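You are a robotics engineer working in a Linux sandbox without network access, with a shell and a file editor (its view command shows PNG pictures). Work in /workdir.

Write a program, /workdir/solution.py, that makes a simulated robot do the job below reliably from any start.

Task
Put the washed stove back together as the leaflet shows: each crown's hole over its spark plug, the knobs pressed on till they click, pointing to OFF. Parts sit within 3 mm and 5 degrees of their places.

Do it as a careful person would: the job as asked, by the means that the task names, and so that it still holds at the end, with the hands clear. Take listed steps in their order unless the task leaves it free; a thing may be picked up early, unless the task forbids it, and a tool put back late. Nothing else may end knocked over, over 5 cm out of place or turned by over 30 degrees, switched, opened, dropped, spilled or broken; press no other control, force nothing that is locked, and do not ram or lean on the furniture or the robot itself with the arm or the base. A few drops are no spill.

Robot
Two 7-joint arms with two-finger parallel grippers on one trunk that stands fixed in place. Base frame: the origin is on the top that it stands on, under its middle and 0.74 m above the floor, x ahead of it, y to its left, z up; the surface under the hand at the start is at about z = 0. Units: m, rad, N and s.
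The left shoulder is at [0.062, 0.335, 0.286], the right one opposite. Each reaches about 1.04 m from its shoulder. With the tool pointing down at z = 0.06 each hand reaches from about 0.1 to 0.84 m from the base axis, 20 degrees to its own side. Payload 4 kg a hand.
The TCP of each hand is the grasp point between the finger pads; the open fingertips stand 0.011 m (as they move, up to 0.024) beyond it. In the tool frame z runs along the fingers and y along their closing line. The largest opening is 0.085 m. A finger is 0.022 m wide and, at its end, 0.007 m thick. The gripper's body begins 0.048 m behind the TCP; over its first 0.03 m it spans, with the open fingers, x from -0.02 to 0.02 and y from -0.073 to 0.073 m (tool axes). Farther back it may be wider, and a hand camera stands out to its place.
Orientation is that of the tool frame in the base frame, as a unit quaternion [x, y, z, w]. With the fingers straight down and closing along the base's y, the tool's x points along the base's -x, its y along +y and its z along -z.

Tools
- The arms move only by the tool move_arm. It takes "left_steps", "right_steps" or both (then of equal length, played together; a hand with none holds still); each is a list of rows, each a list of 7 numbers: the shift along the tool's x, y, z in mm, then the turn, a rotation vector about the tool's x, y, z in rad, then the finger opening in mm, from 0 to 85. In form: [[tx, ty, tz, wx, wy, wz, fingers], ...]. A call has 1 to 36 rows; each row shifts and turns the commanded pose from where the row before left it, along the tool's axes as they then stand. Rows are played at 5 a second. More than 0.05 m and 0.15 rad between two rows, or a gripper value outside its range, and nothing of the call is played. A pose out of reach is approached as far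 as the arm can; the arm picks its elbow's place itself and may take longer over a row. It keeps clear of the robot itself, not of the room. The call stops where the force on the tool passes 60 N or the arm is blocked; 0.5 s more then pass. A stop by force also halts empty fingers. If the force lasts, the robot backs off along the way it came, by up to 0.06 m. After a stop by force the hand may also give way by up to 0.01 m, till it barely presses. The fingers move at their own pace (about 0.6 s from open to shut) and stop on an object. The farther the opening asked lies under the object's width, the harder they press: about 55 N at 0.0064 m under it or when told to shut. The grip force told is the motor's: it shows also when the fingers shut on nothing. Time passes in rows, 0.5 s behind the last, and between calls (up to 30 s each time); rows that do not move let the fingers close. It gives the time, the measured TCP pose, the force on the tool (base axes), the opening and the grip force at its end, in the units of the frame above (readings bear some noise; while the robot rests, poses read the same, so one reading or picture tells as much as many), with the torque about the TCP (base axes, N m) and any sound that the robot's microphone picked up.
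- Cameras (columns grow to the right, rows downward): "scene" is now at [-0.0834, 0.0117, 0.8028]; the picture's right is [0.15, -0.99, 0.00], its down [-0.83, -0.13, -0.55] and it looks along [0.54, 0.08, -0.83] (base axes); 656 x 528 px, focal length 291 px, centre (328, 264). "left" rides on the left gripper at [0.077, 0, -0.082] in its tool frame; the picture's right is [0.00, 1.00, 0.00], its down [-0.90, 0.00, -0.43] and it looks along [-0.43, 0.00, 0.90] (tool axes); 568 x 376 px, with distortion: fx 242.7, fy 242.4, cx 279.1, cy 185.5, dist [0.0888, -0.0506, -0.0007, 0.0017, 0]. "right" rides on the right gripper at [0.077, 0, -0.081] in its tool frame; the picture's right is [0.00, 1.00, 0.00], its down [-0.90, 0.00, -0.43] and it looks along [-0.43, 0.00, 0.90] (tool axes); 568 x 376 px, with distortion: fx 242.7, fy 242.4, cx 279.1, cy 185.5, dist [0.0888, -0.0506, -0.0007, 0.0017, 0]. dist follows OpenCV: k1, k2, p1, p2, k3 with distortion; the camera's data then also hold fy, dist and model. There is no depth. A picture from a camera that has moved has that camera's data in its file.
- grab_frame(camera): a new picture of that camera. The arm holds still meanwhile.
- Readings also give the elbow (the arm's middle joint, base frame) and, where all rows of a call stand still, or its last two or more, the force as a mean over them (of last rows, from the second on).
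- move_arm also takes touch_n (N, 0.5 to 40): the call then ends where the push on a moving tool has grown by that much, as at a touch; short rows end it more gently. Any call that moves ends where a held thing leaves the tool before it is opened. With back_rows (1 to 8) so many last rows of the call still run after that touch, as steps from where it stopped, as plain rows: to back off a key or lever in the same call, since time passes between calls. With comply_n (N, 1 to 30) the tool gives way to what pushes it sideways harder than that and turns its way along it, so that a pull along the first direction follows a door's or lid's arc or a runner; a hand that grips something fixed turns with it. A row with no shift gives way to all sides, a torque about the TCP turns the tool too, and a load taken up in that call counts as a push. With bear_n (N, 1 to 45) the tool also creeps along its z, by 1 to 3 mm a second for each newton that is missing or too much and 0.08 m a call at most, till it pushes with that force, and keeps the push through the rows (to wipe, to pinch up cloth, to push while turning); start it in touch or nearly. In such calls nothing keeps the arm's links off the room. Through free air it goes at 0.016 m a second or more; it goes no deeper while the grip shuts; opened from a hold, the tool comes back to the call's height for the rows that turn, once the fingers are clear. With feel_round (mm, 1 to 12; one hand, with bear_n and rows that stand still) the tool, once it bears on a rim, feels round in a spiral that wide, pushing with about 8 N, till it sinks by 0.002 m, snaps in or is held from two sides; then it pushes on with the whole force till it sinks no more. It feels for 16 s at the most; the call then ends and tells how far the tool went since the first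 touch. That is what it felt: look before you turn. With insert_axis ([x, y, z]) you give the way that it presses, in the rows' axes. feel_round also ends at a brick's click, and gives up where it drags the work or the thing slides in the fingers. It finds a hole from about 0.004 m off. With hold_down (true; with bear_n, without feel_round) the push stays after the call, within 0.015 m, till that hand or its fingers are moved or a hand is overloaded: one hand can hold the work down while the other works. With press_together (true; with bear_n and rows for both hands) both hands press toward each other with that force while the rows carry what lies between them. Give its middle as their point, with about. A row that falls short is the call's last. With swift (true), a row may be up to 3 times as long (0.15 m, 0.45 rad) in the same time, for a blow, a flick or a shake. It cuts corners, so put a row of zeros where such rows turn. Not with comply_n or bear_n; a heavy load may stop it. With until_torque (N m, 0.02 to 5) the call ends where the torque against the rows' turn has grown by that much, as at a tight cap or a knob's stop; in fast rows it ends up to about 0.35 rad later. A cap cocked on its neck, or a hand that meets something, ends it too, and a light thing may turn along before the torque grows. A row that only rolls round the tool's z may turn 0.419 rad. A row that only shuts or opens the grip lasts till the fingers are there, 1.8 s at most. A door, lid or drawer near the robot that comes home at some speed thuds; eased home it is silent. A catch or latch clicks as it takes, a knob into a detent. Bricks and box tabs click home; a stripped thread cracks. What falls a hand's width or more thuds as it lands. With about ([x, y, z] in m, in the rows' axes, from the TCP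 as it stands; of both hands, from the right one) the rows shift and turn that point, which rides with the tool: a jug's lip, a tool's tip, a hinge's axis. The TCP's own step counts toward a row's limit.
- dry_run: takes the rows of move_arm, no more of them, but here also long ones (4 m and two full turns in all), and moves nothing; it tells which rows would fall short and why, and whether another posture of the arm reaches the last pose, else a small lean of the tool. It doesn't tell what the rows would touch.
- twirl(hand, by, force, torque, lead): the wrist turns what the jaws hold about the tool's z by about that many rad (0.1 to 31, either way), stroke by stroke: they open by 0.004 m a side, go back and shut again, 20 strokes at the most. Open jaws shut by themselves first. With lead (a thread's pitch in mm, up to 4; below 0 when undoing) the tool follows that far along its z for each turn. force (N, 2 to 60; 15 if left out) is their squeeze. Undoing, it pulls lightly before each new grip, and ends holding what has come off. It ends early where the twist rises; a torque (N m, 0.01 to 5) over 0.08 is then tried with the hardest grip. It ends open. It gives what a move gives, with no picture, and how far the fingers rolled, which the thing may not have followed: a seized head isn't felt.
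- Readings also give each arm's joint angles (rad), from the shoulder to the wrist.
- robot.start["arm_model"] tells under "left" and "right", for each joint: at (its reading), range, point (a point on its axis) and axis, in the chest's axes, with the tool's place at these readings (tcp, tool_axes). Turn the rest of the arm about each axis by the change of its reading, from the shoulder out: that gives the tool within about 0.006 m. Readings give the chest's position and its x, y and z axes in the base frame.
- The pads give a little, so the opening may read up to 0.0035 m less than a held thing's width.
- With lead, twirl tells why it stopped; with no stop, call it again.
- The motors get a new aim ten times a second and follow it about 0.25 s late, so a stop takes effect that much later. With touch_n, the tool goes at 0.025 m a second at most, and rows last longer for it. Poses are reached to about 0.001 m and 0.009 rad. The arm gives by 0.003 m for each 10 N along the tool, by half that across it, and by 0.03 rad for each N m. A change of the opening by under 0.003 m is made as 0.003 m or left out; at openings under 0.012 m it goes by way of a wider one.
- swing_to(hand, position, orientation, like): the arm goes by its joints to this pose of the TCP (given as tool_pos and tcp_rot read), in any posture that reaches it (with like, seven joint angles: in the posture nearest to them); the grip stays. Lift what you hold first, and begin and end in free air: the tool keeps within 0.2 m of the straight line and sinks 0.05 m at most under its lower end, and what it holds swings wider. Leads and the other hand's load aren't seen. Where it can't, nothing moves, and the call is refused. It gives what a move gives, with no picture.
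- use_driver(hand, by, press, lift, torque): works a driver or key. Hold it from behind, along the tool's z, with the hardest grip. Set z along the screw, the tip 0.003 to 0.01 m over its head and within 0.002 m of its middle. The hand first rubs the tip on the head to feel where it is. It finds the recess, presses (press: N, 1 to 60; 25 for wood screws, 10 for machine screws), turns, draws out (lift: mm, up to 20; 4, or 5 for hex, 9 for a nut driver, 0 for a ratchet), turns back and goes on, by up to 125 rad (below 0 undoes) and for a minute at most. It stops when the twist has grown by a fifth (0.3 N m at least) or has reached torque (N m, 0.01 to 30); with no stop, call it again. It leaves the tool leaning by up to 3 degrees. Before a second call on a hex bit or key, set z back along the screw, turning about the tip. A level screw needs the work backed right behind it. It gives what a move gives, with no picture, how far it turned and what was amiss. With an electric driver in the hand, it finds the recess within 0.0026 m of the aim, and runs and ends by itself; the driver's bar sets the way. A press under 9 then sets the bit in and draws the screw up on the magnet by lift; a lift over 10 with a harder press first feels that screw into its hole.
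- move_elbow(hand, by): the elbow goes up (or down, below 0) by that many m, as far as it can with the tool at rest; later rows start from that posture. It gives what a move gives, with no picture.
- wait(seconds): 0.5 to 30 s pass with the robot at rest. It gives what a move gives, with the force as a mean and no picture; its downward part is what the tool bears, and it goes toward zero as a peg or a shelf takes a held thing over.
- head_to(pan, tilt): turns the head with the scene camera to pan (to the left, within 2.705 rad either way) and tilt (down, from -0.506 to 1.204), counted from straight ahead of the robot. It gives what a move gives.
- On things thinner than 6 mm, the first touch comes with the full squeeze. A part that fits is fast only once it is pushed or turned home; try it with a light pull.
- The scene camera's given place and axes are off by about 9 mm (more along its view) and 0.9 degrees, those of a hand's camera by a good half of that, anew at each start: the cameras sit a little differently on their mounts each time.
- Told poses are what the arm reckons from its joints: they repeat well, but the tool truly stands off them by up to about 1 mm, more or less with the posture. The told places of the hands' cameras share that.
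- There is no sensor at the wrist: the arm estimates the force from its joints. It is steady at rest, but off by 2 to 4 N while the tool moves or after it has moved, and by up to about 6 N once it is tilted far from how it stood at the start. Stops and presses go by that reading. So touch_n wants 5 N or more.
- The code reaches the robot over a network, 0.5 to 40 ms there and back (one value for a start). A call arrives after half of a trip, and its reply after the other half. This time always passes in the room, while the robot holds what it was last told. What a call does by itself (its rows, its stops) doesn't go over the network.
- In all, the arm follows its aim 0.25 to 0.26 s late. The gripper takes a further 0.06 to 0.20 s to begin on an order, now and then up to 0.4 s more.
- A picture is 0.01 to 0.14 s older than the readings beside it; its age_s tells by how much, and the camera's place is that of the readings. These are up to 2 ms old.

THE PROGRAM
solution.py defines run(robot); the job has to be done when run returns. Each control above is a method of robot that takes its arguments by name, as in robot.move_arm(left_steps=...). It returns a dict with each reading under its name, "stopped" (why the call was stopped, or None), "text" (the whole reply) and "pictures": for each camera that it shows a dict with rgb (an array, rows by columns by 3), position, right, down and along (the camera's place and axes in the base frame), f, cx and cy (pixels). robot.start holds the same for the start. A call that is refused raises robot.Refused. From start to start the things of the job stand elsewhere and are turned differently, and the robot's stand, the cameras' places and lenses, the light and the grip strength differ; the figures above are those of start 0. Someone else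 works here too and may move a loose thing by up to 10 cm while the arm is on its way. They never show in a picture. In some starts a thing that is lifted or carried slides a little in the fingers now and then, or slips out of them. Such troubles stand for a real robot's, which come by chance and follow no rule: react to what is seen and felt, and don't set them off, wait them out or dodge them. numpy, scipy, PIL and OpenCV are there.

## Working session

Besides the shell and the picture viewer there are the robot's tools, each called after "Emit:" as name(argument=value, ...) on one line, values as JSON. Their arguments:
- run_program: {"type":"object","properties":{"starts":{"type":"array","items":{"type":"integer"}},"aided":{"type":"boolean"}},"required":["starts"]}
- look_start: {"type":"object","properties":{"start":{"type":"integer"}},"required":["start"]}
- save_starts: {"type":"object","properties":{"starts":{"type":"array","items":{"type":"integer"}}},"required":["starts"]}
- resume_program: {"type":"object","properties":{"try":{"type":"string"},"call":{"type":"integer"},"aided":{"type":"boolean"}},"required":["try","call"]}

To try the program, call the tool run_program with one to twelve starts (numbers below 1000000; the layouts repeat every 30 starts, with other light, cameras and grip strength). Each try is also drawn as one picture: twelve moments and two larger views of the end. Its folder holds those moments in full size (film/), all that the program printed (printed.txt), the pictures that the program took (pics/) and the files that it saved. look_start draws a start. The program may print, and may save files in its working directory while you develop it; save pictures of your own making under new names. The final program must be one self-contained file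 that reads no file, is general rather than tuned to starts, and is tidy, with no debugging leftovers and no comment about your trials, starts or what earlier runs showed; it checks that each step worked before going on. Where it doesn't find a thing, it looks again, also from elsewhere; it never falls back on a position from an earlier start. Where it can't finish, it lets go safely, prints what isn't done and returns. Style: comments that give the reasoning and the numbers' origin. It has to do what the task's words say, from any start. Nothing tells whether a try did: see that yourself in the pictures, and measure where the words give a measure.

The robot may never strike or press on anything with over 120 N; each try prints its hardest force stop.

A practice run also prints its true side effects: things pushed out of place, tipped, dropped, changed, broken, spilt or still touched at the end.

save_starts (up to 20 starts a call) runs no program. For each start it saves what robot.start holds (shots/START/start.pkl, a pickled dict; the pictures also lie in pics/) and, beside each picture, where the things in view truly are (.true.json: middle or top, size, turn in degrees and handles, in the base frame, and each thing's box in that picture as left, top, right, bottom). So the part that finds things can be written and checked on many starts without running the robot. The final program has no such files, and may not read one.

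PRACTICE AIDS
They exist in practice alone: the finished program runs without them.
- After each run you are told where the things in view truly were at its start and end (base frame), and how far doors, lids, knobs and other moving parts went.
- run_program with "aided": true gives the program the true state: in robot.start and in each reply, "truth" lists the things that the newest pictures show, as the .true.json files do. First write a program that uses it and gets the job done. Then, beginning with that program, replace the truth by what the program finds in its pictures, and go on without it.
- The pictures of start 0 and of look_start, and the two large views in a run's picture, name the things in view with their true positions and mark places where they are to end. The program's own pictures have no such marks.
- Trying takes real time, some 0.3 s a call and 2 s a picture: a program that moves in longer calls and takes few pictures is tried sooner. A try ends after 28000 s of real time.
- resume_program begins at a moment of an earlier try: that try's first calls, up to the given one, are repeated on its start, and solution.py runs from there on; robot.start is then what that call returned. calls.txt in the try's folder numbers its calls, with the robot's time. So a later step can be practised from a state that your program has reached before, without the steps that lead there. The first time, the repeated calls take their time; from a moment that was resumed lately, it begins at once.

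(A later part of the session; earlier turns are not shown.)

```bash
cd /workdir; cat src/f_*.py src/g_*.py src/h_*.py
```

```text
# ------------------------------------------------------------------------------------ the arms

DOWN = np.diag([-1.0, 1.0, -1.0])   # the tool's axes when it points straight down at heading 0
OPEN = 85.0
UPPER_ARM, FOREARM, WRIST = 420.5, 314.5, 309.5     # from joint to joint, by the arm's model
SHOULDER = np.array([62.0, 335.0, 286.0])
MISSED = np.repeat([6.0, 3 * DEG], 3)               # well over what a move is normally off by


class Setback(Exception):
    """Something did not go as planned; the step has to be begun again with a fresh look."""


class Arm:
    """One arm with its hand camera.

    Every call starts from the measured pose. That way nothing is left over from a call that was
    stopped or that crept, where the commanded pose is not known.
    """

    def __init__(self, robot, name, side):
        self.robot, self.name, self.side = robot, name, side
        self.shoulder = SHOULDER * (1, side, 1)
        self.opening, self.mount_error, self.clicked = OPEN, np.eye(4), False
        self._read(robot.start)
        self.mount = inverse(self.tool) @ camera_pose(robot.start["pictures"][name])
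        # Out to its own side, where it is in the way of neither the other arm nor the stove.
        self.rest = self.tool_at([side * 0.8, 360, 230, 0, 0, 0])
        # The middle lines of the head's mast and of the other arm, which mirrors this one at rest.
        self.neighbours = np.vstack([np.linspace((0, 0, 0), (0, 0, 800), 20),
                                     self.links(self.rest) * (1, -1, 1),
                                     np.linspace(self.shoulder * (1, -1, 0), self.shoulder * (1, -1, 1), 8)])

    def _read(self, reply):
        axes = Rotation.from_quat(reply[self.name + "_tcp_rot"]).as_matrix()
        self.tool = pose(np.array(reply[self.name + "_tool_pos"]) * 1000, axes)
        self.width = reply[self.name + "_gripper_width"] * 1000
        self.elbow_height = reply[self.name + "_elbow"][2] * 1000

    def stance(self, tool):
        """A tool pose as the arm has to take it.

        That is the wrist's bearing and level distance from the shoulder, the TCP's height, and
        the tool's lean (2 numbers) and roll against that bearing. At roll 0 the camera is on
        the outer side, and the last joint is in the middle of its range.
        """
        out = tool[:3, 3] - WRIST * tool[:3, 2] - self.shoulder
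        bearing = np.arctan2(out[1], out[0])
        hand = pose(axes=turn(-Z * bearing) @ tool[:3, :3] @ DOWN)
        return np.r_[bearing, np.hypot(*out[:2]), tool[2, 3], lean_of(hand[:3, 2])[:2],
                     wrap(heading(hand) - np.pi)]

    def tool_at(self, stance):
        bearing, reach, height, *lean, roll = stance
        axes = turn(Z * bearing) @ turn((*lean, 0)) @ turn(Z * (roll + np.pi)) @ DOWN
        place = self.shoulder + turn(Z * bearing) @ X * reach + WRIST * axes[:, 2]
        return pose((*place[:2], height), axes)

    def elbow_up(self, tool):
        """The wrist's place and the elbow's highest place for it, both from the shoulder."""
        wrist = tool[:3, 3] - WRIST * tool[:3, 2] - self.shoulder
        span = np.linalg.norm(wrist)
        along = (span ** 2 + UPPER_ARM ** 2 - FOREARM ** 2) / (2 * span)
        upward = unit(Z - wrist * wrist[2] / span ** 2)
        return wrist, wrist / span * along + upward * np.sqrt(max(UPPER_ARM ** 2 - along ** 2, 0))

    def links(self, tool):
        """Points along the arm's middle line, from the shoulder to the gripper's housing."""
        wrist, elbow = self.elbow_up(tool)
        joints = [0 * wrist, elbow, wrist, wrist + tool[:3, 2] * (WRIST - 75)]
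        return self.shoulder + np.linspace(joints[:-1], joints[1:], 8).reshape(-1, 3)

    def strain(self, tool):
        """How awkward it is to work at a pose and 70 mm over it; infinite if out of reach.

        The elbow's range keeps the wrist between 252 and 730 mm from the shoulder, the last
        joint ends at 175 degrees, the links are 92 mm thick, and a wrist that is nearly straight
        has to spin for every move.
        """
        _, reach, _, _, _, roll = self.stance(tool)
        wrist, elbow = self.elbow_up(tool)
        near, far = np.hypot(reach, max(wrist[2], 0)), np.hypot(reach, wrist[2] + 70)
        if near < 257 or far > 715 or abs(roll) > 145 * DEG:
            return np.inf
        room = cdist(self.links(tool), self.neighbours).min()
        if room < 140:
            return np.inf
        inward = np.cross(unit(wrist - elbow), tool[:3, 2]) @ unit(np.cross(Z, wrist))
        return ((roll / (90 * DEG)) ** 2 + max(270 - near, 0) / 8 + max(far - 620, 0) / 40
                + max(190 - room, 0) / 15 + max(0.15 - inward, 0) * 10)

    def aimed(self, point, distance, lean_out=0, lean_aside=0, roll=0):
        """The tool pose from which the camera looks at a point; angles in degrees."""
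        bearing = np.arctan2(*(point - self.shoulder)[1::-1])
        tool = self.tool_at([bearing, 0, 0, lean_aside * DEG, lean_out * DEG, roll * DEG])
        return pose(point - carry(tool @ self.mount, Z * distance)) @ tool

    def route(self, stops, step, swing):
        """Poses through the stops, at most `step` mm and `swing` rad apart.

        They run evenly in the stance, so they pass round the arm's foot and never carry the
        last joint over its end.
        """
        poses = []
        for start, end in zip(stops, stops[1:]):
            first, last = self.stance(start), self.stance(end)
            probe = [self.tool_at(stance) for stance in np.linspace(first, last, 9)]
            moves = np.array([offset(b, a) for a, b in zip(probe, probe[1:])]).reshape(-1, 2, 3)
            count = int(8 * (np.linalg.norm(moves, axis=2) / (step, swing)).max()) + 1
            poses += [self.tool_at(stance) for stance in np.linspace(first, last, count + 1)[1:]]
        return poses

    def _rows(self, poses):
        moves = [inverse(a) @ b for a, b in zip([self.tool, *poses], poses)]
        return [[*map(float, move[:3, 3]), *map(float, rotvec(move)), float(self.opening)]
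                for move in moves]

    def can_reach(self, *stops):
        rows = self._rows(self.route([self.tool, *stops], 150, 0.6))
        reply = self.robot.dry_run(**{self.name + "_steps": rows[:36]})
        return "fall short" not in reply["text"]

    def play(self, poses, **options):
        """Goes through the poses, one a row, and gives the last reply."""
        rows = self._rows(poses)
        for first in range(0, len(rows), 36):
            try:
                reply = self.robot.move_arm(**{self.name + "_steps": rows[first:first + 36]},
                                            **options)
            except self.robot.Refused as refusal:
                raise Setback(f"a move was refused: {refusal}") from refusal
            self._read(reply)
            self.clicked |= "snap" in reply["text"] or "click" in reply["text"]
            if "left the tool" in reply["text"]:
                raise Setback("it slipped out of the fingers")
            if reply["stopped"] or "out of reach" in reply["text"]:
                break
        return reply

    def glide(self, *stops, step=45, swing=0.14):
        """Moves through free air; a last row at rest lets the arm settle for a picture."""
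        for way in (stops, stops[-1:]):
            reply = self.play(self.route([self.tool, *way], step, swing) + [stops[-1]])
            if reply["stopped"] or "out of reach" in reply["text"]:
                break
            # After a press, the first move is short by what the arm gave; the second makes it up.
            if np.linalg.norm(offset(self.tool, stops[-1]) / MISSED) < 1:
                return
        raise Setback(f"the {self.name} arm fell short")

    def feel(self, stops, step, force):
        """Moves slowly through the stops until the hand touches; tells whether it did."""
        return bool(self.play(self.route([self.tool, *stops], step, 0.03), touch_n=force)["stopped"])

    def press(self, force):
        """Pushes straight down, however the hand leans."""
        down = (-Z @ self.tool[:3, :3]).tolist()
        self.play([self.tool] * 10, bear_n=force, insert_axis=down)

    def grip(self, opening):
        self.opening = opening
        self.play([self.tool] * 2)

    def lift_elbow(self):
        """The elbow swings out near a joint's end and stays there, so it is put up again."""
        sunk = self.shoulder[2] + self.elbow_up(self.tool)[1][2] - self.elbow_height
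        if sunk > 35:
            self._read(self.robot.move_elbow(hand=self.name, by=round(sunk / 1000, 3)))

    def unwind(self):
        """Goes to rest by its joints, into the plain posture that `stance` takes for granted.

        Such a swing may stray by 200 mm and sink by 50, so it is made well above the leaflet.
        """
        lift = max(400 - self.tool[2, 3], 0)
        self.play([raised(self.tool, by) for by in np.linspace(0, lift, int(lift / 45) + 2)[1:]])
        high = raised(self.rest, 130)
        try:
            self._read(self.robot.swing_to(
                hand=self.name, position=(high[:3, 3] / 1000).tolist(),
                orientation=Rotation.from_matrix(high[:3, :3]).as_quat().tolist(),
                like=[-0.5, 0.1, 0.0, 1.6, 0.0, 1.4, 0.0]))
        except self.robot.Refused:
            self.play(self.route([self.tool, high], 45, 0.14))

    def look(self):
        """A new view. The told places of camera and tool disagree by about 1 mm, and moves go
        by the tool's, so the camera's place is reckoned from that too."""
        picture = self.robot.grab_frame(camera=self.name)["pictures"][self.name]
        place = (self.tool @ self.mount)[:3, 3] / 1000
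        return View({**picture, "position": place}, self.tool, self.width, self.mount_error)


# ------------------------------------------------------------------------------------- planning

# What stands round the stove, in its frame. The leaflet leans back from just behind the stove
# to the wall; it is taken a little too large, since it isn't placed alike every time.
STOVE_TOP = corners((-168, 92), (-193, 217), [0])
LEAFLET = [corners((105 + 10 * i, 370), (-215, 240), (-PLATE_HEIGHT, 19.3 * i - 50)) for i in range(15)]
WALL = corners((370, 900), (-1500, 1500), (-PLATE_HEIGHT, 900))
# The robot's own feet, in the base frame: 46 mm in radius, and it keeps its hands 10 mm off them.
COLUMNS = [rim(57, 330, 16) + (x, y, 0) for x, y in ((60, 330), (0, 0), (60, -330))]
SPARE = 14.0            # how much wider than a part the fingers open for it


def cloud(solids):
    """The solids' corners, and points on the lines between them."""
    points = [a + (b - a) * share
              for solid in solids for a, b in itertools.combinations(solid, 2)
              for share in np.linspace(0, 1, int(np.linalg.norm(b - a) / 12) + 2)]
    return np.unique(np.round(np.array(points) / 3), axis=0) * 3


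@functools.cache
def hand_cloud(opening):
    """Points on the finger pads, and on the rest of the hand, in the tool frame."""
    fingers = finger_solids(opening)
    housing = corners((-38, 38), (-40, 40), (-150, -75))
    wrist = corners((-48, 80), (-50, 50), (-260, -150))
    joint = corners((-48, 48), (-50, 50), (-350, -260))
    camera = carry(pose((77, 0, -82), turn(Y * -0.445)), corners((-16, 16), (-16, 16), (-60, 3)))
    return cloud(fingers[:4]), cloud([*fingers[4:], housing, wrist, joint, camera])


class Terrain:
    """How high things stand over the table: as they are, grown by 3 mm to each side, and by 12."""

    CELL, CELLS, CORNER = 3.0, (700, 500), np.array([-450.0, -1050.0])

    def __init__(self, bodies):
        top = np.full(self.CELLS, -100, np.float32)
        solids = [carry(at, solid) for solids, at in bodies for solid in solids]
        for solid in sorted(solids, key=lambda solid: solid[:, 2].max()):
            cv2.fillConvexPoly(top, cv2.convexHull(self._cells(solid)), float(solid[:, 2].max()))
        self.tops = np.dstack([cv2.dilate(top, cv2.getStructuringElement(cv2.MORPH_ELLIPSE, (n, n)))
                               for n in (1, 3, 9)])

    def _cells(self, points):
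        return ((points[:, :2] - self.CORNER) / self.CELL).round().astype(np.int32)

    def clearance(self, points, floor=-100):
        """How far the points could sink, by each of the three maps."""
        columns, rows = self._cells(points).clip(0, np.array(self.CELLS[::-1]) - 1).T
        return (points[:, 2:] - np.maximum(self.tops[rows, columns], floor)).min(0)


# A hold is a grip with the tool's pose in the part's frame. A goal is a pose to bring a part to,
# with the place on the stove that it fills, or None if it is only put down to be taken anew.
Hold = namedtuple("Hold", "tool width pitch cost")
Goal = namedtuple("Goal", "pose place cost")
Plan = namedtuple("Plan", "cost arm hold start goal")


def holds(kind, at):
    """Each grip, with the hand upright or leaning about its closing line.

    Near an arm's foot only a leaning hand reaches down. Its pads still lie flat on the part,
    but one corner hangs lower, so the part is taken nearer to that corner.
    """
    fallen = is_fallen(at)
    up, steepest = (at[2, :3], 65 * DEG) if fallen else (Z, 41 * DEG)
    on_stand = MAT_HEIGHT + 4 < at[2, 3] < RAIL_HEIGHT + 3 and tilt(at) < 3 * DEG
    ground = -np.inf if on_stand else min((kind.hull @ up).min(), 0) + 0.8
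    for grip in kind.grips + kind.other_grips * fallen:
        floor = ground if fallen else max(ground, grip.lowest)
        for angle, pitch in itertools.product(grip.angles, range(-176, 177, 8)):
            axes = turn(Z * (angle + np.pi)) @ DOWN @ turn(Y * pitch * DEG)
            rise_x, rise_y, rise_z = up @ axes
            lean = np.arccos(np.clip(-rise_z, -1, 1))
            if lean > steepest or abs(rise_y) > 0.4:
                continue
            aside = 10.5 * rise_x
            hang = (11 - abs(aside)) * abs(rise_x) + (grip.width + SPARE) / 2 * abs(rise_y)
            depth = min(grip.depth, (grip.point @ up - floor - hang) / -rise_z)
            cost = grip.cost + (grip.depth - depth) / 3 + 8 * abs(rise_y)
            cost += (lean / (30 * DEG)) ** 2 + askew(pitch, 45) if fallen else (pitch / 16) ** 2
            if depth > -1:
                between_pads = pose((-aside, 0, fingertip(grip.width) - depth))
                yield Hold(pose(grip.point, axes) @ inverse(between_pads), grip.width, pitch, cost)


def askew(pitch, lean):
    """The cost of letting a part go at the slant that is left when the hand leans that far."""
    return (max(abs(pitch) - lean, 0) / 18) ** 2


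def alike(at, period):
    """The poses in which a part with this period is the same as in `at`."""
    return [at @ spin(Z, angle) for angle in np.arange(0, 2 * np.pi - 1e-3, period or 15 * DEG)]


def effort(arm, hold, at, terrain, with_pads):
    """The cost of having the open hand on a part; infinite if it doesn't get there."""
    tool = at @ hold.tool
    cost = arm.strain(tool)
    if cost == np.inf:
        return cost
    pads, rest = hand_cloud(round(hold.width + SPARE))
    room = terrain.clearance(carry(tool, rest), RAIL_HEIGHT)
    if with_pads:
        room = np.minimum(room, terrain.clearance(carry(tool, pads)))
    bare, close, wide = room
    return np.inf if bare < 0 else cost + 6 * (close < 0) + np.clip((5 - wide) / 3, 0, 3)


def takes(arms, kind, at, terrain):
    """The ways to get hold of a part, as plans that have no goal yet, the easiest first."""
    found = []
    for start in [at] if kind.period or not is_fallen(at) else alike(at, 0):
        for hold, arm in itertools.product(holds(kind, start), arms):
            starts = [start] if kind.period or is_fallen(at) else alike(at, 0)
            cost, turned = min(((effort(arm, hold, turned, terrain, True), turned) for turned in starts),
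                               key=lambda entry: entry[0])
            found.append(Plan(cost + hold.cost, arm, hold, turned, None))
    return sorted((take for take in found if take.cost < np.inf), key=lambda take: take.cost)


def plans(kind, ways, goals_for, terrain):
    """The easier ways to take a part, each with the goals that it reaches without letting go."""
    found, budget = [], 2500
    for take in ways:
        goals = list(goals_for(take.hold))
        # A leaning hand sees less of what it holds, and presses a knob on less straight.
        aiming = (3 if kind is KNOB else 0.7) * (take.hold.pitch / 16) ** 2
        for goal in goals:
            cost = effort(take.arm, take.hold, goal.pose, terrain, False) + goal.cost
            found.append(take._replace(cost=take.cost + cost + aiming * bool(goal.place), goal=goal))
        budget -= len(goals)
        if budget < 0:
            break
    return sorted((plan for plan in found if plan.cost < np.inf), key=lambda plan: plan.cost)


def stood_up(kind, spots, hold):
    """Goals that put a fallen part down as upright as the hand's lean allows.

    Let go at a slant, it drops onto its base, or onto its side for a second turn.
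    """
    for lean in (30, 40, 50, 60):
        slant = np.sign(hold.pitch) * max(abs(hold.pitch) - lean, 0) * DEG
        at = spin(hold.tool[:3, 1], -slant)
        at = pose(-np.r_[carry(at, kind.hull).mean(0)[:2], kind.underside(at)]) @ at
        for spot, angle in itertools.product(spots, ANY_ANGLE[::2]):
            yield Goal(pose(spot) @ spin(Z, angle) @ at, None, askew(hold.pitch, lean) + lean / 20)


# ------------------------------------------------------------------------- what is known so far

@dataclass(eq=False)
class Place:
    kind: Kind
    at: np.ndarray      # in the stove's frame


def leaflet_order():
    """The places to fill, step by step. Within a step, the order spares changes of arm."""
    def place(kind, size, angle=0.0, x=0.0):
        return Place(kind, pose((x, BURNERS[size].y, kind.seat), turn(Z * angle)))

    rightward, leftward = list(BURNERS), list(BURNERS)[::-1]
    return [*(place(CROWNS[size], size, BURNERS[size].plug_angle) for size in leftward),
            place(RING, "large"),
            *(place(CAPS[size], size) for size in rightward),
            *(place(TRIVETS[size], size, 45 * DEG) for size in leftward),
            *(place(KNOB, size, x=STEM_X) for size in rightward)]


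class Scene:
    """The stove, the places on it that are filled, and where the loose parts were last seen."""

    def __init__(self, stove):
        self.stove = stove
        self.places, self.filled, self.loose = leaflet_order(), [], []
        self.astray = {}        # for a kind with a part missing: the point where that last was
        self.vacated = []       # (kind, point) where parts lay: nothing else is in the way there

    @property
    def empty(self):
        return [place for place in self.places if place not in self.filled]

    def wanted(self, kind):
        return sum(place.kind is kind for place in self.empty)

    def known(self, kind):
        return [sighting for sighting in self.loose if sighting.kind is kind]

    def next_kind(self):
        """What the leaflet asks for next, unless another part lies on the stove in its way."""
        due = self.empty[0].kind
        strays = [s for s in self.loose if is_on_stove(s.pose) and s.kind is not due]
        return max(strays, key=lambda s: carry(s.pose, s.kind.hull)[:, 2].max()).kind if strays else due

    def over(self, place):
        """The filled places that shut a place in: the later ones on the same burner."""
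        later = self.places[self.places.index(place) + 1:]
        return [other for other in later if other in self.filled and apart(other.at, place.at) < 1]

    def forget(self, part):
        self.loose = [other for other in self.loose if other is not part]

    def note(self, sightings):
        """Keeps the surest sightings: none within another, and no more of a kind than there are."""
        self.loose = []
        for new in sorted(sightings, key=lambda sighting: -sighting.score):
            if len(self.known(new.kind)) < self.wanted(new.kind) and not any(
                    clash(new, other) for other in self.loose):
                self.loose.append(new)

    def fitted(self, but=None):
        return [(place.kind.shape.solids, self.stove @ place.at)
                for place in self.filled if place is not but]

    def terrain(self, but=None, columns=True):
        return Terrain([([STOVE_TOP, WALL, *LEAFLET, *STOVE.shape.solids], self.stove),
                        (COLUMNS if columns else [], np.eye(4)), *self.fitted(),
                        *((s.kind.shape.solids, s.pose) for s in self.loose if s is not but)])

    def spots(self, kind, terrain):
        """Level places with room to put a part down: between the stems, or where parts lay.

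        Rails and stands suit only the part that came from them.
        """
        spots = [point for owner, point in self.vacated[::-1]
                 if owner is kind or point[2] < MAT_HEIGHT + 3]
        if kind is self.empty[0].kind:
            spots = [*carry(self.stove, [(-118, 66, 0), (-118, -60, 0)]), *spots]
        room = np.vstack([rim(share * (kind.radius + 12), 3, 24) for share in (0, 0.3, 0.6, 0.8, 1)])
        return [spot for spot in spots if terrain.clearance(spot + room)[0] > 0][:5]

    def beside_stove(self, view):
        return view.without(([STOVE_TOP, np.vstack(LEAFLET)], self.stove), *self.fitted())

    def on_stove(self, view):
        return view.without(*self.fitted())

    def around(self, view, part):
        """What of a view can show this part."""
        if not is_on_stove(part.pose):
            return self.beside_stove(view)
        return view.without_outlines(*self.fitted())

    def update(self, view):
        """Checks the parts that a view should show, and looks in it for those that are missing."""
        kinds, kept, seen = [kind for kind in KINDS if self.wanted(kind)], [], []
        for old in self.loose:
            rest = self.around(view, old)
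            new = follow(rest.without(*seen), old, kinds) if in_sight(rest, old) else old
            if new:
                kept.append(new._replace(score=max(new.score, old.score)))
                seen.append((new.kind.shape.solids, new.pose))
        self.note(kept)
        missing = [kind for kind in kinds
                   if self.wanted(kind) > sum(s.score > SURE for s in self.known(kind))]
        rest = self.beside_stove(view).without(*((s.kind.shape.solids, s.pose) for s in self.loose
                                                 if s.score > SURE))
        middle, reach = view.lift(view.centre, 0)[:2], 1.2 * view.pose[2, 3] + 50
        self.note(self.loose + scan(rest, missing, (4, 14), middle, reach))

    def unexplained(self, view):
        """A view less the leaflet, the loose parts, and the outlines of all that is on the stove."""
        stove = [([solid], self.stove) for solid in STOVE.shape.solids]
        loose = [(s.kind.shape.solids, s.pose) for s in self.loose]
        rest = view.without(([np.vstack(LEAFLET)], self.stove), *loose)
        return rest.without_outlines(*stove, *self.fitted())

    def see_stove(self, views, *in_front):
        """Fits the stove anew, so that it shares these views' errors with a part that they show."""
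        return Fit(STOVE.shape, [self.on_stove(view).without(*in_front) for view in views],
                   self.stove, firmness((2, 2, 0.7), (0.2, 0.2, 0.6)))


def clash(one, other):
    """Whether two sightings would have to be in the same place; on the stove, parts stack."""
    if is_on_stove(one.pose) and is_on_stove(other.pose) and one.kind.family != other.kind.family:
        return False
    return np.linalg.norm(offset(one.pose, other.pose)[:3]) < min(one.kind.radius, other.kind.radius)


def in_sight(view, sighting):
    """Whether a view shows nearly all round a part, from near enough and steeply enough."""
    kind, sight_line = sighting.kind, view.pose[:3, 3] - sighting.pose[:3, 3]
    outline = carry(sighting.pose, rim(kind.radius, kind.circles[0][1], 16))
    return (view.shows(outline).mean() > 0.7 and unit(sight_line)[2] > 0.45
            and np.linalg.norm(sight_line) < 480)
```

```bash
cd /workdir; cat src/i_*.py
```

```text
# -------------------------------------------------------------------------------------- the job

LOOK, HOVER = 75.0, 35.0    # how far back from a grasp the first close look is, and the last
HEADROOM = 15.0
ATTEMPTS = 10               # for each part
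# Where a part is tried, round the place that the pictures give. A cap's recess leaves it 1.4 mm
# of play, and these lie close enough together not to pass it by.
PROBES = [np.zeros(3), *rim(1.5, 0, 6), *carry(spin(Z, 30 * DEG), rim(2.7, 0, 6))]


class Job:
    def __init__(self, robot):
        self.robot = robot
        self.arms = [Arm(robot, "left", 1), Arm(robot, "right", -1)]
        self.arm = self.arms[0]     # the one at work; the other is at rest
        self.scene = Scene(None)
        self.stoves = {}            # the stove's pose as each arm reckons it; they differ by 2 mm
        self.sights = []            # the latest views of a search, so that the next is a new one
        self.is_upset = False       # whether a mishap over the stove may have shifted what is on it

    # -- getting about

    def travel(self, target, load=None):
        """Moves to a pose: straight if the way is free, else up, over and down."""
        arm, terrain = self.arm, self.scene.terrain(columns=False)    # a route goes round those
        points = np.vstack(hand_cloud(round(max(arm.width, arm.opening))))
        pace = {}
        if load is not None:
            points, pace = np.vstack([points, load]), dict(step=25, swing=0.1)
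        way = [arm.tool, *arm.route([arm.tool, target], 12, 0.1)]
        lacking = np.array([HEADROOM - terrain.clearance(carry(tool, points), RAIL_HEIGHT)[-1]
                            for tool in way])
        stops = [target]
        if lacking.max() > 0:
            height = max(tool[2, 3] + max(lack, 0) for tool, lack in zip(way, lacking))
            stops = [raised(end, height - end[2, 3]) for end in (arm.tool, target)] + stops
        arm.glide(*stops, **pace)

    def use(self, arm):
        if arm is not self.arm:
            self.travel(self.arm.rest)
            self.arm, self.scene.stove = arm, self.stoves.get(arm, self.scene.stove)
        arm.lift_elbow()

    def is_free(self, arm, tool, terrain):
        points = carry(tool, np.vstack(hand_cloud(OPEN)))
        return arm.strain(tool) < np.inf and terrain.clearance(points, RAIL_HEIGHT)[-1] > HEADROOM

    def look_at(self, point, distance=320, slant=25, others=()):
        """A view of a point, about `slant` degrees from the vertical and from another side than
        the other views, by the arm that gets it most easily; None if neither does."""
        options = []
        for arm, *angles in itertools.product(self.arms, range(-24, 13, 12), range(-24, 25, 12),
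                                              range(-120, 121, 30)):
            tool = arm.aimed(point, distance, *angles)
            sight = (tool @ arm.mount)[:3, 2]
            likeness = [unit(sight[:2]) @ unit((point - view.pose[:3, 3])[:2]) for view in others]
            cost = (arm.strain(tool) + 3 * tilt(tool @ pose(axes=DOWN)) + 8 * max([0.2, *likeness])
                    + abs(np.arccos(-sight[2]) / DEG - slant) / 3 + 3 * (arm is not self.arm)
                    + np.linalg.norm(point - arm.shoulder) / 100)
            options.append((cost, arm, tool))
        terrain = self.scene.terrain()
        for _, arm, tool in sorted(options, key=lambda option: option[0]):
            if self.is_free(arm, tool, terrain):
                self.use(arm)
                arm.opening = OPEN
                self.travel(tool)
                return arm.look()
        return None

    # -- getting to know the stove and the cameras

    def first_sight(self):
        """The stove's rough pose: from the first pictures, or else from high over the table."""
        views = [View(self.robot.start["pictures"][arm.name], arm.tool, arm.width, np.eye(4))
                 for arm in self.arms]
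        for arm in self.arms:
            arm.unwind()
        for fit in filter(None, map(find_stove, views)):
            return fit.pose
        for arm, bearing in itertools.product(self.arms, (-0.6, 0.1, -1.1)):
            arm.glide(arm.tool_at([arm.side * bearing, 400, 340, 0, 0, 0]))
            fit = find_stove(arm.look())
            arm.glide(raised(arm.rest, 90))
            if fit:
                return fit.pose
        raise Setback("the stove isn't to be seen")

    def calibrate_camera(self, arm):
        """Looks at the bare stove from several sides; the camera's mount is off by up to 15 mm."""
        self.use(arm)
        terrain, middle, sights = self.scene.terrain(), carry(self.scene.stove, (-45, 5, 0)), []
        for angles in ((0, 0, 70), (-22, 0, 35), (0, 18, 0), (0, -18, 0), (-22, 0, -35), (0, 0, -70)):
            tool = arm.aimed(middle, 260, *angles)
            if self.is_free(arm, tool, terrain):
                self.travel(tool)
                view = arm.look()
                fit = find_stove(view)
                if fit:
                    sights.append((view, fit))
        if len(sights) < 3:
            raise Setback(f"the {arm.name} camera saw the stove too seldom")
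        arm.mount_error, self.scene.stove = calibrate(sights)
        self.stoves[arm] = self.scene.stove

    def prepare(self):
        self.scene.stove = levelled(self.first_sight())
        for arm in self.arms:
            self.calibrate_camera(arm)
            for x in (60, -120):
                self.survey(carry(self.scene.stove, (x, arm.side * 380 + 15, -PLATE_HEIGHT)))

    # -- finding a part

    def survey(self, point, **how):
        view = self.look_at(point, **how)
        if view:
            self.scene.update(view)
        return view

    def seek(self, kind, point):
        """Looks from up to three sides for a part that may lie any way up, on or off the stove."""
        scene = self.scene
        others = [s.pose for s in scene.known(kind)]
        for distance in (280, 240, 320):
            view = self.survey(point, distance=distance, slant=25, others=self.sights[-2:])
            if view:
                self.sights.append(view)
                scene.search_stove(view, kind)
            if any(s.score > SURE and all(apart(s.pose, at) > 15 for at in others)
                   for s in scene.known(kind)) and view is not None and distance != 280:
                break

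    def locate(self, kind):
        """The loose parts of a kind, in the order to take them; the table is searched for one."""
        scene = self.scene
        if kind in scene.astray:
            self.seek(kind, scene.astray[kind])
        points = [arm.shoulder * (1, 1, 0) + turn(Z * arm.side * bearing * DEG) @ X * 150
                  for arm in self.arms for bearing in (110, 35, -40)]
        points += [carry(scene.stove, (x, y, -PLATE_HEIGHT)) for x, y in
                   ((-230, 0), (-100, -370), (80, -370), (-20, -600), (-100, 400), (80, 400), (0, 620))]
        for point in points:
            if not scene.known(kind):
                self.survey(point)
        if not scene.known(kind):
            raise Setback("it isn't to be seen")
        scene.astray.pop(kind, None)
        # What lies on the stove is in the way of the rest. Of the other knobs, the one on the
        # left comes first, while its arm has all stems to choose from.
        return sorted(scene.known(kind), key=lambda s: (not is_on_stove(s.pose), -s.pose[1, 3]))

    # -- taking it

    def choose(self, part, arms):
        """The plans for a part, the easiest first.

        A part that has fallen over is first stood up, and one that is in the way is put aside.
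        One that is hard to bring straight to its place may be put down and taken anew, in another
        grip or by the other arm.
        """
        scene, kind = self.scene, part.kind
        terrain = scene.terrain(but=part)
        ways, spots = takes(arms, kind, part.pose, terrain), scene.spots(kind, terrain)
        if is_fallen(part.pose):
            return plans(kind, ways, functools.partial(stood_up, kind, spots), terrain)
        if kind is not scene.empty[0].kind:
            aside = [Goal(at, None, 0) for spot in spots for at in alike(pose(spot), 0)[::2]]
            return plans(kind, ways, lambda hold: aside, terrain)
        seats = [Goal(at, place, 0) for place in scene.empty if place.kind is kind
                 for at in alike(scene.stove @ place.at, kind.period)]
        found = plans(kind, ways, lambda hold: seats, terrain)
        if not found or (found[0].cost > 9 and not is_on_stove(part.pose)):
            stopovers = []
            for spot in spots[:2]:
                at = pose(spot, seats[0].pose[:3, :3])
                onward = plans(kind, takes(self.arms, kind, at, terrain), lambda hold: seats, terrain)
                stopovers += [Goal(turned, None, 5 + plan.cost + np.linalg.norm(offset(turned, at)[3:]))
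                              for plan in onward[:1] for turned in alike(at, 0)]
            found += plans(kind, ways, lambda hold: stopovers, terrain)
        return sorted(found, key=lambda plan: plan.cost)

    def feasible(self, options):
        """The first of the plans that the arm itself finds within reach."""
        for plan in options[:4] + options[4::max(len(options) // 12, 1)]:
            take, give = plan.start @ plan.hold.tool, plan.goal.pose @ plan.hold.tool
            top = max(take[2, 3], give[2, 3]) + 70
            if self.arm.can_reach(backed(take, HOVER), take, raised(take, top - take[2, 3]),
                                  raised(give, top - give[2, 3]), give):
                return plan
        raise Setback("no grip reaches it")

    def look_closely(self, plan):
        """A view from beside the way down to a part; with the last look, that gives its height."""
        arm, terrain, take = plan.arm, self.scene.terrain(), plan.start @ plan.hold.tool
        options = [(arm.strain(tool) + (back - LOOK) / 20 - abs(aside) / 15, tool)
                   for back, aside in itertools.product((LOOK, LOOK + 40), (-70, -35, 0, 35, 70))
                   for tool in [backed(take, back) @ pose(Y * aside)]
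                   if self.is_free(arm, tool, terrain)]
        self.use(arm)
        arm.opening = OPEN if options else plan.hold.width + SPARE
        self.travel(min(options, key=lambda option: option[0])[1] if options else backed(take, LOOK))
        return arm.look()

    def approach(self, kind):
        """Brings the hand over a part. It is looked at twice on the way, as it may have been moved."""
        scene = self.scene
        for part in self.locate(kind):
            scene.astray[kind] = part.pose[:3, 3]
            options = self.choose(part, self.arms)
            if options:
                break
        else:
            scene.forget(part)
            raise Setback("no grip reaches it")
        first, arm = self.look_closely(options[0]), self.arm
        scene.update(first)
        near = [s for s in scene.known(kind) if apart(s.pose, part.pose) < 20]
        if not near:
            raise Setback("it isn't where it was")
        scene.forget(near[0])
        part = near[0]._replace(pose=measure(kind, [scene.around(first, near[0])], near[0].pose).pose)
        scene.loose.append(part)
        try:
            plan = self.feasible(self.choose(part, [arm]))
            arm.opening = plan.hold.width + SPARE
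            self.travel(backed(plan.start @ plan.hold.tool, HOVER))
        finally:
            scene.forget(part)
        last = scene.around(arm.look(), part)
        fit = measure(kind, [last, scene.around(first, part)], plan.start)
        moved = offset(fit.pose, plan.start)
        if min(fit.score, confirm(last, kind, fit.pose).score) < 0.45 \
                or np.linalg.norm(moved[:3]) > 8 or np.linalg.norm(moved[3:]) > 15 * DEG:
            raise Setback("the two looks at it disagree")
        return plan._replace(start=fit.pose)

    def pick_up(self, kind, plan):
        arm, hold = self.arm, plan.hold
        take = plan.start @ hold.tool
        if arm.feel([backed(take, HOVER - 5), take], 5, 10):
            # The open fingers are shorter than they will be on the part.
            early = carry(inverse(arm.tool), take[:3, 3])[2]
            arm.glide(backed(arm.tool, fingertip(hold.width) - fingertip(arm.opening) + 1))
            if early > 4:
                raise Setback("the fingers met something on the way down")
        arm.grip(0)
        if abs(arm.width - hold.width) > 3:
            arm.grip(hold.width + SPARE)
            raise Setback("the fingers didn't close on it rightly")
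        if tilt(plan.start) < 3 * DEG and not is_on_stove(plan.start):
            self.scene.vacated.append((kind, plan.start[:3, 3]))

    # -- putting it in its place

    def bring(self, kind, plan, at):
        """Carries the held part to just over a pose."""
        self.travel(raised(at, kind.hover) @ plan.hold.tool, carry(inverse(plan.hold.tool), kind.hull))

    def in_hand(self, view, kind, hold):
        """The held part's pose in a view. It can only have slid along the pads or swung between them."""
        expected = view.tool @ inverse(hold.tool)
        pads = view.tool @ pose(Z * (fingertip(hold.width) - 5))
        belief = firmness((3, 0.7, 3), (1.5, 5, 1.5), pads[:3, :3], pads[:3, 3] - expected[:3, 3])
        best = None
        for x, z, swing in itertools.product((0, -4, 4), (0, 4), (0, -8, 8)):
            start = pads @ pose((x, 0, z), turn(Y * swing * DEG)) @ inverse(pads) @ expected
            fit = Fit(kind.shape, [view], start, belief, reaches=(6, 4, 3, 2, 2)[kind.is_bare:])
            if best is None or fit.score > best.score + 0.05:
                best = fit
            if best.score > 0.72:
                break
        return best

    def probe(self, tool):
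        """How far over this pose the held part touches down."""
        arm = self.arm
        clear = max(arm.tool[2, 3] - tool[2, 3], 0) + 4
        way = [raised(arm.tool, 4), raised(tool, clear)] if clear < 28 else [raised(tool, clear - 4)]
        arm.feel([*way, way[-1], raised(tool, -8)], 2, 8)
        return arm.tool[2, 3] - tool[2, 3]

    def feel_into_seat(self, kind, tool):
        """Lowers the held part round a pose until it goes in, and tells whether it did.

        Caps and ring sink by less than the pictures tell heights to. They are first set on the
        rim beside their seat, and have to come lower than that.
        """
        is_shallow = kind.ledge < 2
        shifts, heights = [4.5 * unit(tool[:3, 0] * (1, 1, 0))] * is_shallow + PROBES, []
        highest = max(kind.ledge / 2, 3.5)
        for shift in shifts:
            heights.append(self.probe(pose(shift) @ tool))
            if heights[-1] < kind.ledge / 2 and not is_shallow:
                return True
            if np.ptp(heights) > 0.7 * kind.ledge and min(heights) < highest:
                break
        best = int(np.argmin(heights) if np.ptp(heights) > kind.ledge / 2 else is_shallow)
        if best != len(heights) - 1:
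            heights.append(self.probe(pose(shifts[best]) @ tool))
        return heights[-1] < highest

    def press_home(self):
        """Pushes a knob on till it clicks; that takes up to 45 N."""
        for force in (30, 45, 45):
            if not self.arm.clicked:
                self.arm.press(force)
        return self.arm.clicked

    def fit_in(self, kind, plan):
        """Brings the held part to its place and seats it, by what a picture shows of both."""
        arm, scene = self.arm, self.scene
        on_stove = inverse(scene.stove) @ plan.goal.pose
        self.bring(kind, plan, plan.goal.pose)
        for _ in range(4):
            view = arm.look()
            if arm.width < plan.hold.width / 2:
                raise Setback("it slipped out of the fingers")
            held = self.in_hand(view, kind, plan.hold)
            stove = scene.see_stove([view], (kind.shape.solids, held.pose)).pose
            seat = stove @ on_stove @ inverse(held.pose) @ view.tool
            above = raised(seat, kind.hover)
            if held.score < 0.45:
                break
            if np.linalg.norm(offset(above, arm.tool) / MISSED) < 1:
                arm.clicked = False
                if self.feel_into_seat(kind, seat) and (kind is not KNOB or self.press_home()):
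                    return
                arm.glide(raised(arm.tool, above[2, 3] - arm.tool[2, 3]), step=10)
            arm.glide(above, step=10)
        raise Setback("it doesn't go into its place")

    def put_down(self, kind, plan, at):
        """Lowers the held part at a pose till it touches."""
        self.bring(kind, plan, at)
        self.arm.feel([raised(at, -25) @ plan.hold.tool], 3, 8)

    def let_go(self, plan):
        arm = self.arm
        arm.grip(plan.hold.width + SPARE)
        arm.glide(raised(backed(arm.tool, 20), 30), step=20)

    # -- checking

    def note_near(self, kind, view, at):
        """Notes a loose part if a view shows it at about this pose; else it counts as astray."""
        scene = self.scene
        part = confirm(scene.around(view, Sighting(kind, at, 0, view)), kind, at)
        if part.score > SURE and not is_fallen(at):
            scene.note([part, *scene.loose])
            scene.astray.pop(kind, None)
        else:
            scene.astray[kind] = at[:3, 3]

    def check(self, place, view):
        """Whether a part sits in its place; one that doesn't is counted among the loose ones.

        The limits leave room for the measuring error under the 3 mm and 5 degrees that are asked.
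        A doubtful view is checked from two other sides.
        """
        scene, kind, views = self.scene, place.kind, [view]
        in_front = [(other.kind.shape.solids, scene.stove @ other.at) for other in scene.over(place)]
        while True:
            at = scene.stove @ place.at
            wanted = scene.see_stove(views[-1:], (kind.shape.solids, at)).pose @ place.at
            fit = measure(kind, [views[-1].without(*in_front)], wanted)
            error = offset(fit.pose, wanted)
            error[5] = wrap(error[5], kind.period or 1e-9)
            if (fit.score > LIKELY and np.hypot(*error[:2]) < 2.3 and abs(error[2]) < 3.5
                    and np.linalg.norm(error[3:]) < 4 * DEG):
                return True
            if len(views) == 3:
                break
            views.append(self.look_at(at[:3, 3], 210, 25, views) or view)
        for other in scene.over(place):
            scene.filled.remove(other)
            scene.loose.append(Sighting(other.kind, scene.stove @ other.at, 1, view))
        scene.filled.remove(place)
        self.note_near(kind, views[-1], fit.pose)
        return False

    def audit(self):
        """Looks over all that is fitted and still shows; a crown under its cap doesn't."""
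        scene = self.scene
        for burner in BURNERS.values():
            places = [place for place in scene.filled if place.at[1, 3] == burner.y
                      and not (place.kind.is_bare and scene.over(place))]
            view = places and self.look_at(carry(scene.stove, (-35, burner.y, 20)), 220, 10)
            for place in places:
                if view and place in scene.filled and not self.check(place, view):
                    print(f"{place.kind.name}: it has been shifted")
        self.is_upset = False

    # -- the whole

    def move(self, kind):
        """Takes a part one step on: into its place, or to where it can be taken anew."""
        scene, plan = self.scene, self.approach(kind)
        self.pick_up(kind, plan)
        try:
            if plan.goal.place:
                self.fit_in(kind, plan)
            else:
                self.put_down(kind, plan, plan.goal.pose)
        except Setback:
            self.give_up_hold(kind, plan)
            raise
        scene.astray[kind] = plan.goal.pose[:3, 3]
        self.let_go(plan)
        if plan.goal.place:
            scene.filled.append(plan.goal.place)
            del scene.astray[kind]
            if not self.check(plan.goal.place, self.arm.look()):
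                raise Setback("it doesn't sit rightly")
        else:
            self.note_near(kind, self.arm.look(), plan.goal.pose)

    def give_up_hold(self, kind, plan):
        """After a setback with a part in hand: puts it back, if it is still there."""
        arm, scene = self.arm, self.scene
        self.is_upset |= apart(arm.tool, scene.stove) < 280
        with contextlib.suppress(Setback):
            arm.grip(0)
            if arm.width > plan.hold.width / 2:
                self.put_down(kind, plan, plan.start)
        under = (arm.tool @ inverse(plan.hold.tool))[:3, 3] * (1, 1, 0)
        scene.astray[kind] = under + Z * max(-scene.terrain().clearance(under[None])[0], 0)
        arm.grip(plan.hold.width + SPARE)

    def withdraw(self):
        """Gets the empty hand clear of the work after a setback."""
        arm = self.arm
        try:
            if arm.tool[2, 3] < 180:
                arm.glide(raised(backed(arm.tool, 20), 40), step=20)
        except Setback:
            arm.unwind()

    def assemble(self):
        scene, tries = self.scene, Counter()
        while scene.empty and tries[scene.empty[0]] < ATTEMPTS:
            tries[scene.empty[0]] += 1
            kind = scene.next_kind()
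            try:
                if self.is_upset:
                    for missing in list(scene.astray):
                        self.locate(missing)
                    self.audit()
                    kind = scene.next_kind()
                self.move(kind)
                if not scene.empty:
                    self.audit()
            except Setback as setback:
                print(f"{kind.name}: {setback}")
                self.withdraw()

    def run(self):
        try:
            self.prepare()
            self.assemble()
            self.travel(self.arm.rest)
        except Setback as setback:
            print(f"stopped: {setback}")
            with contextlib.suppress(Setback):
                self.withdraw()
        if self.scene.empty:
            print("not in place:", ", ".join(place.kind.name for place in self.scene.empty))
        else:
            print("the stove is put together")


def run(robot):
    Job(robot).run()
```

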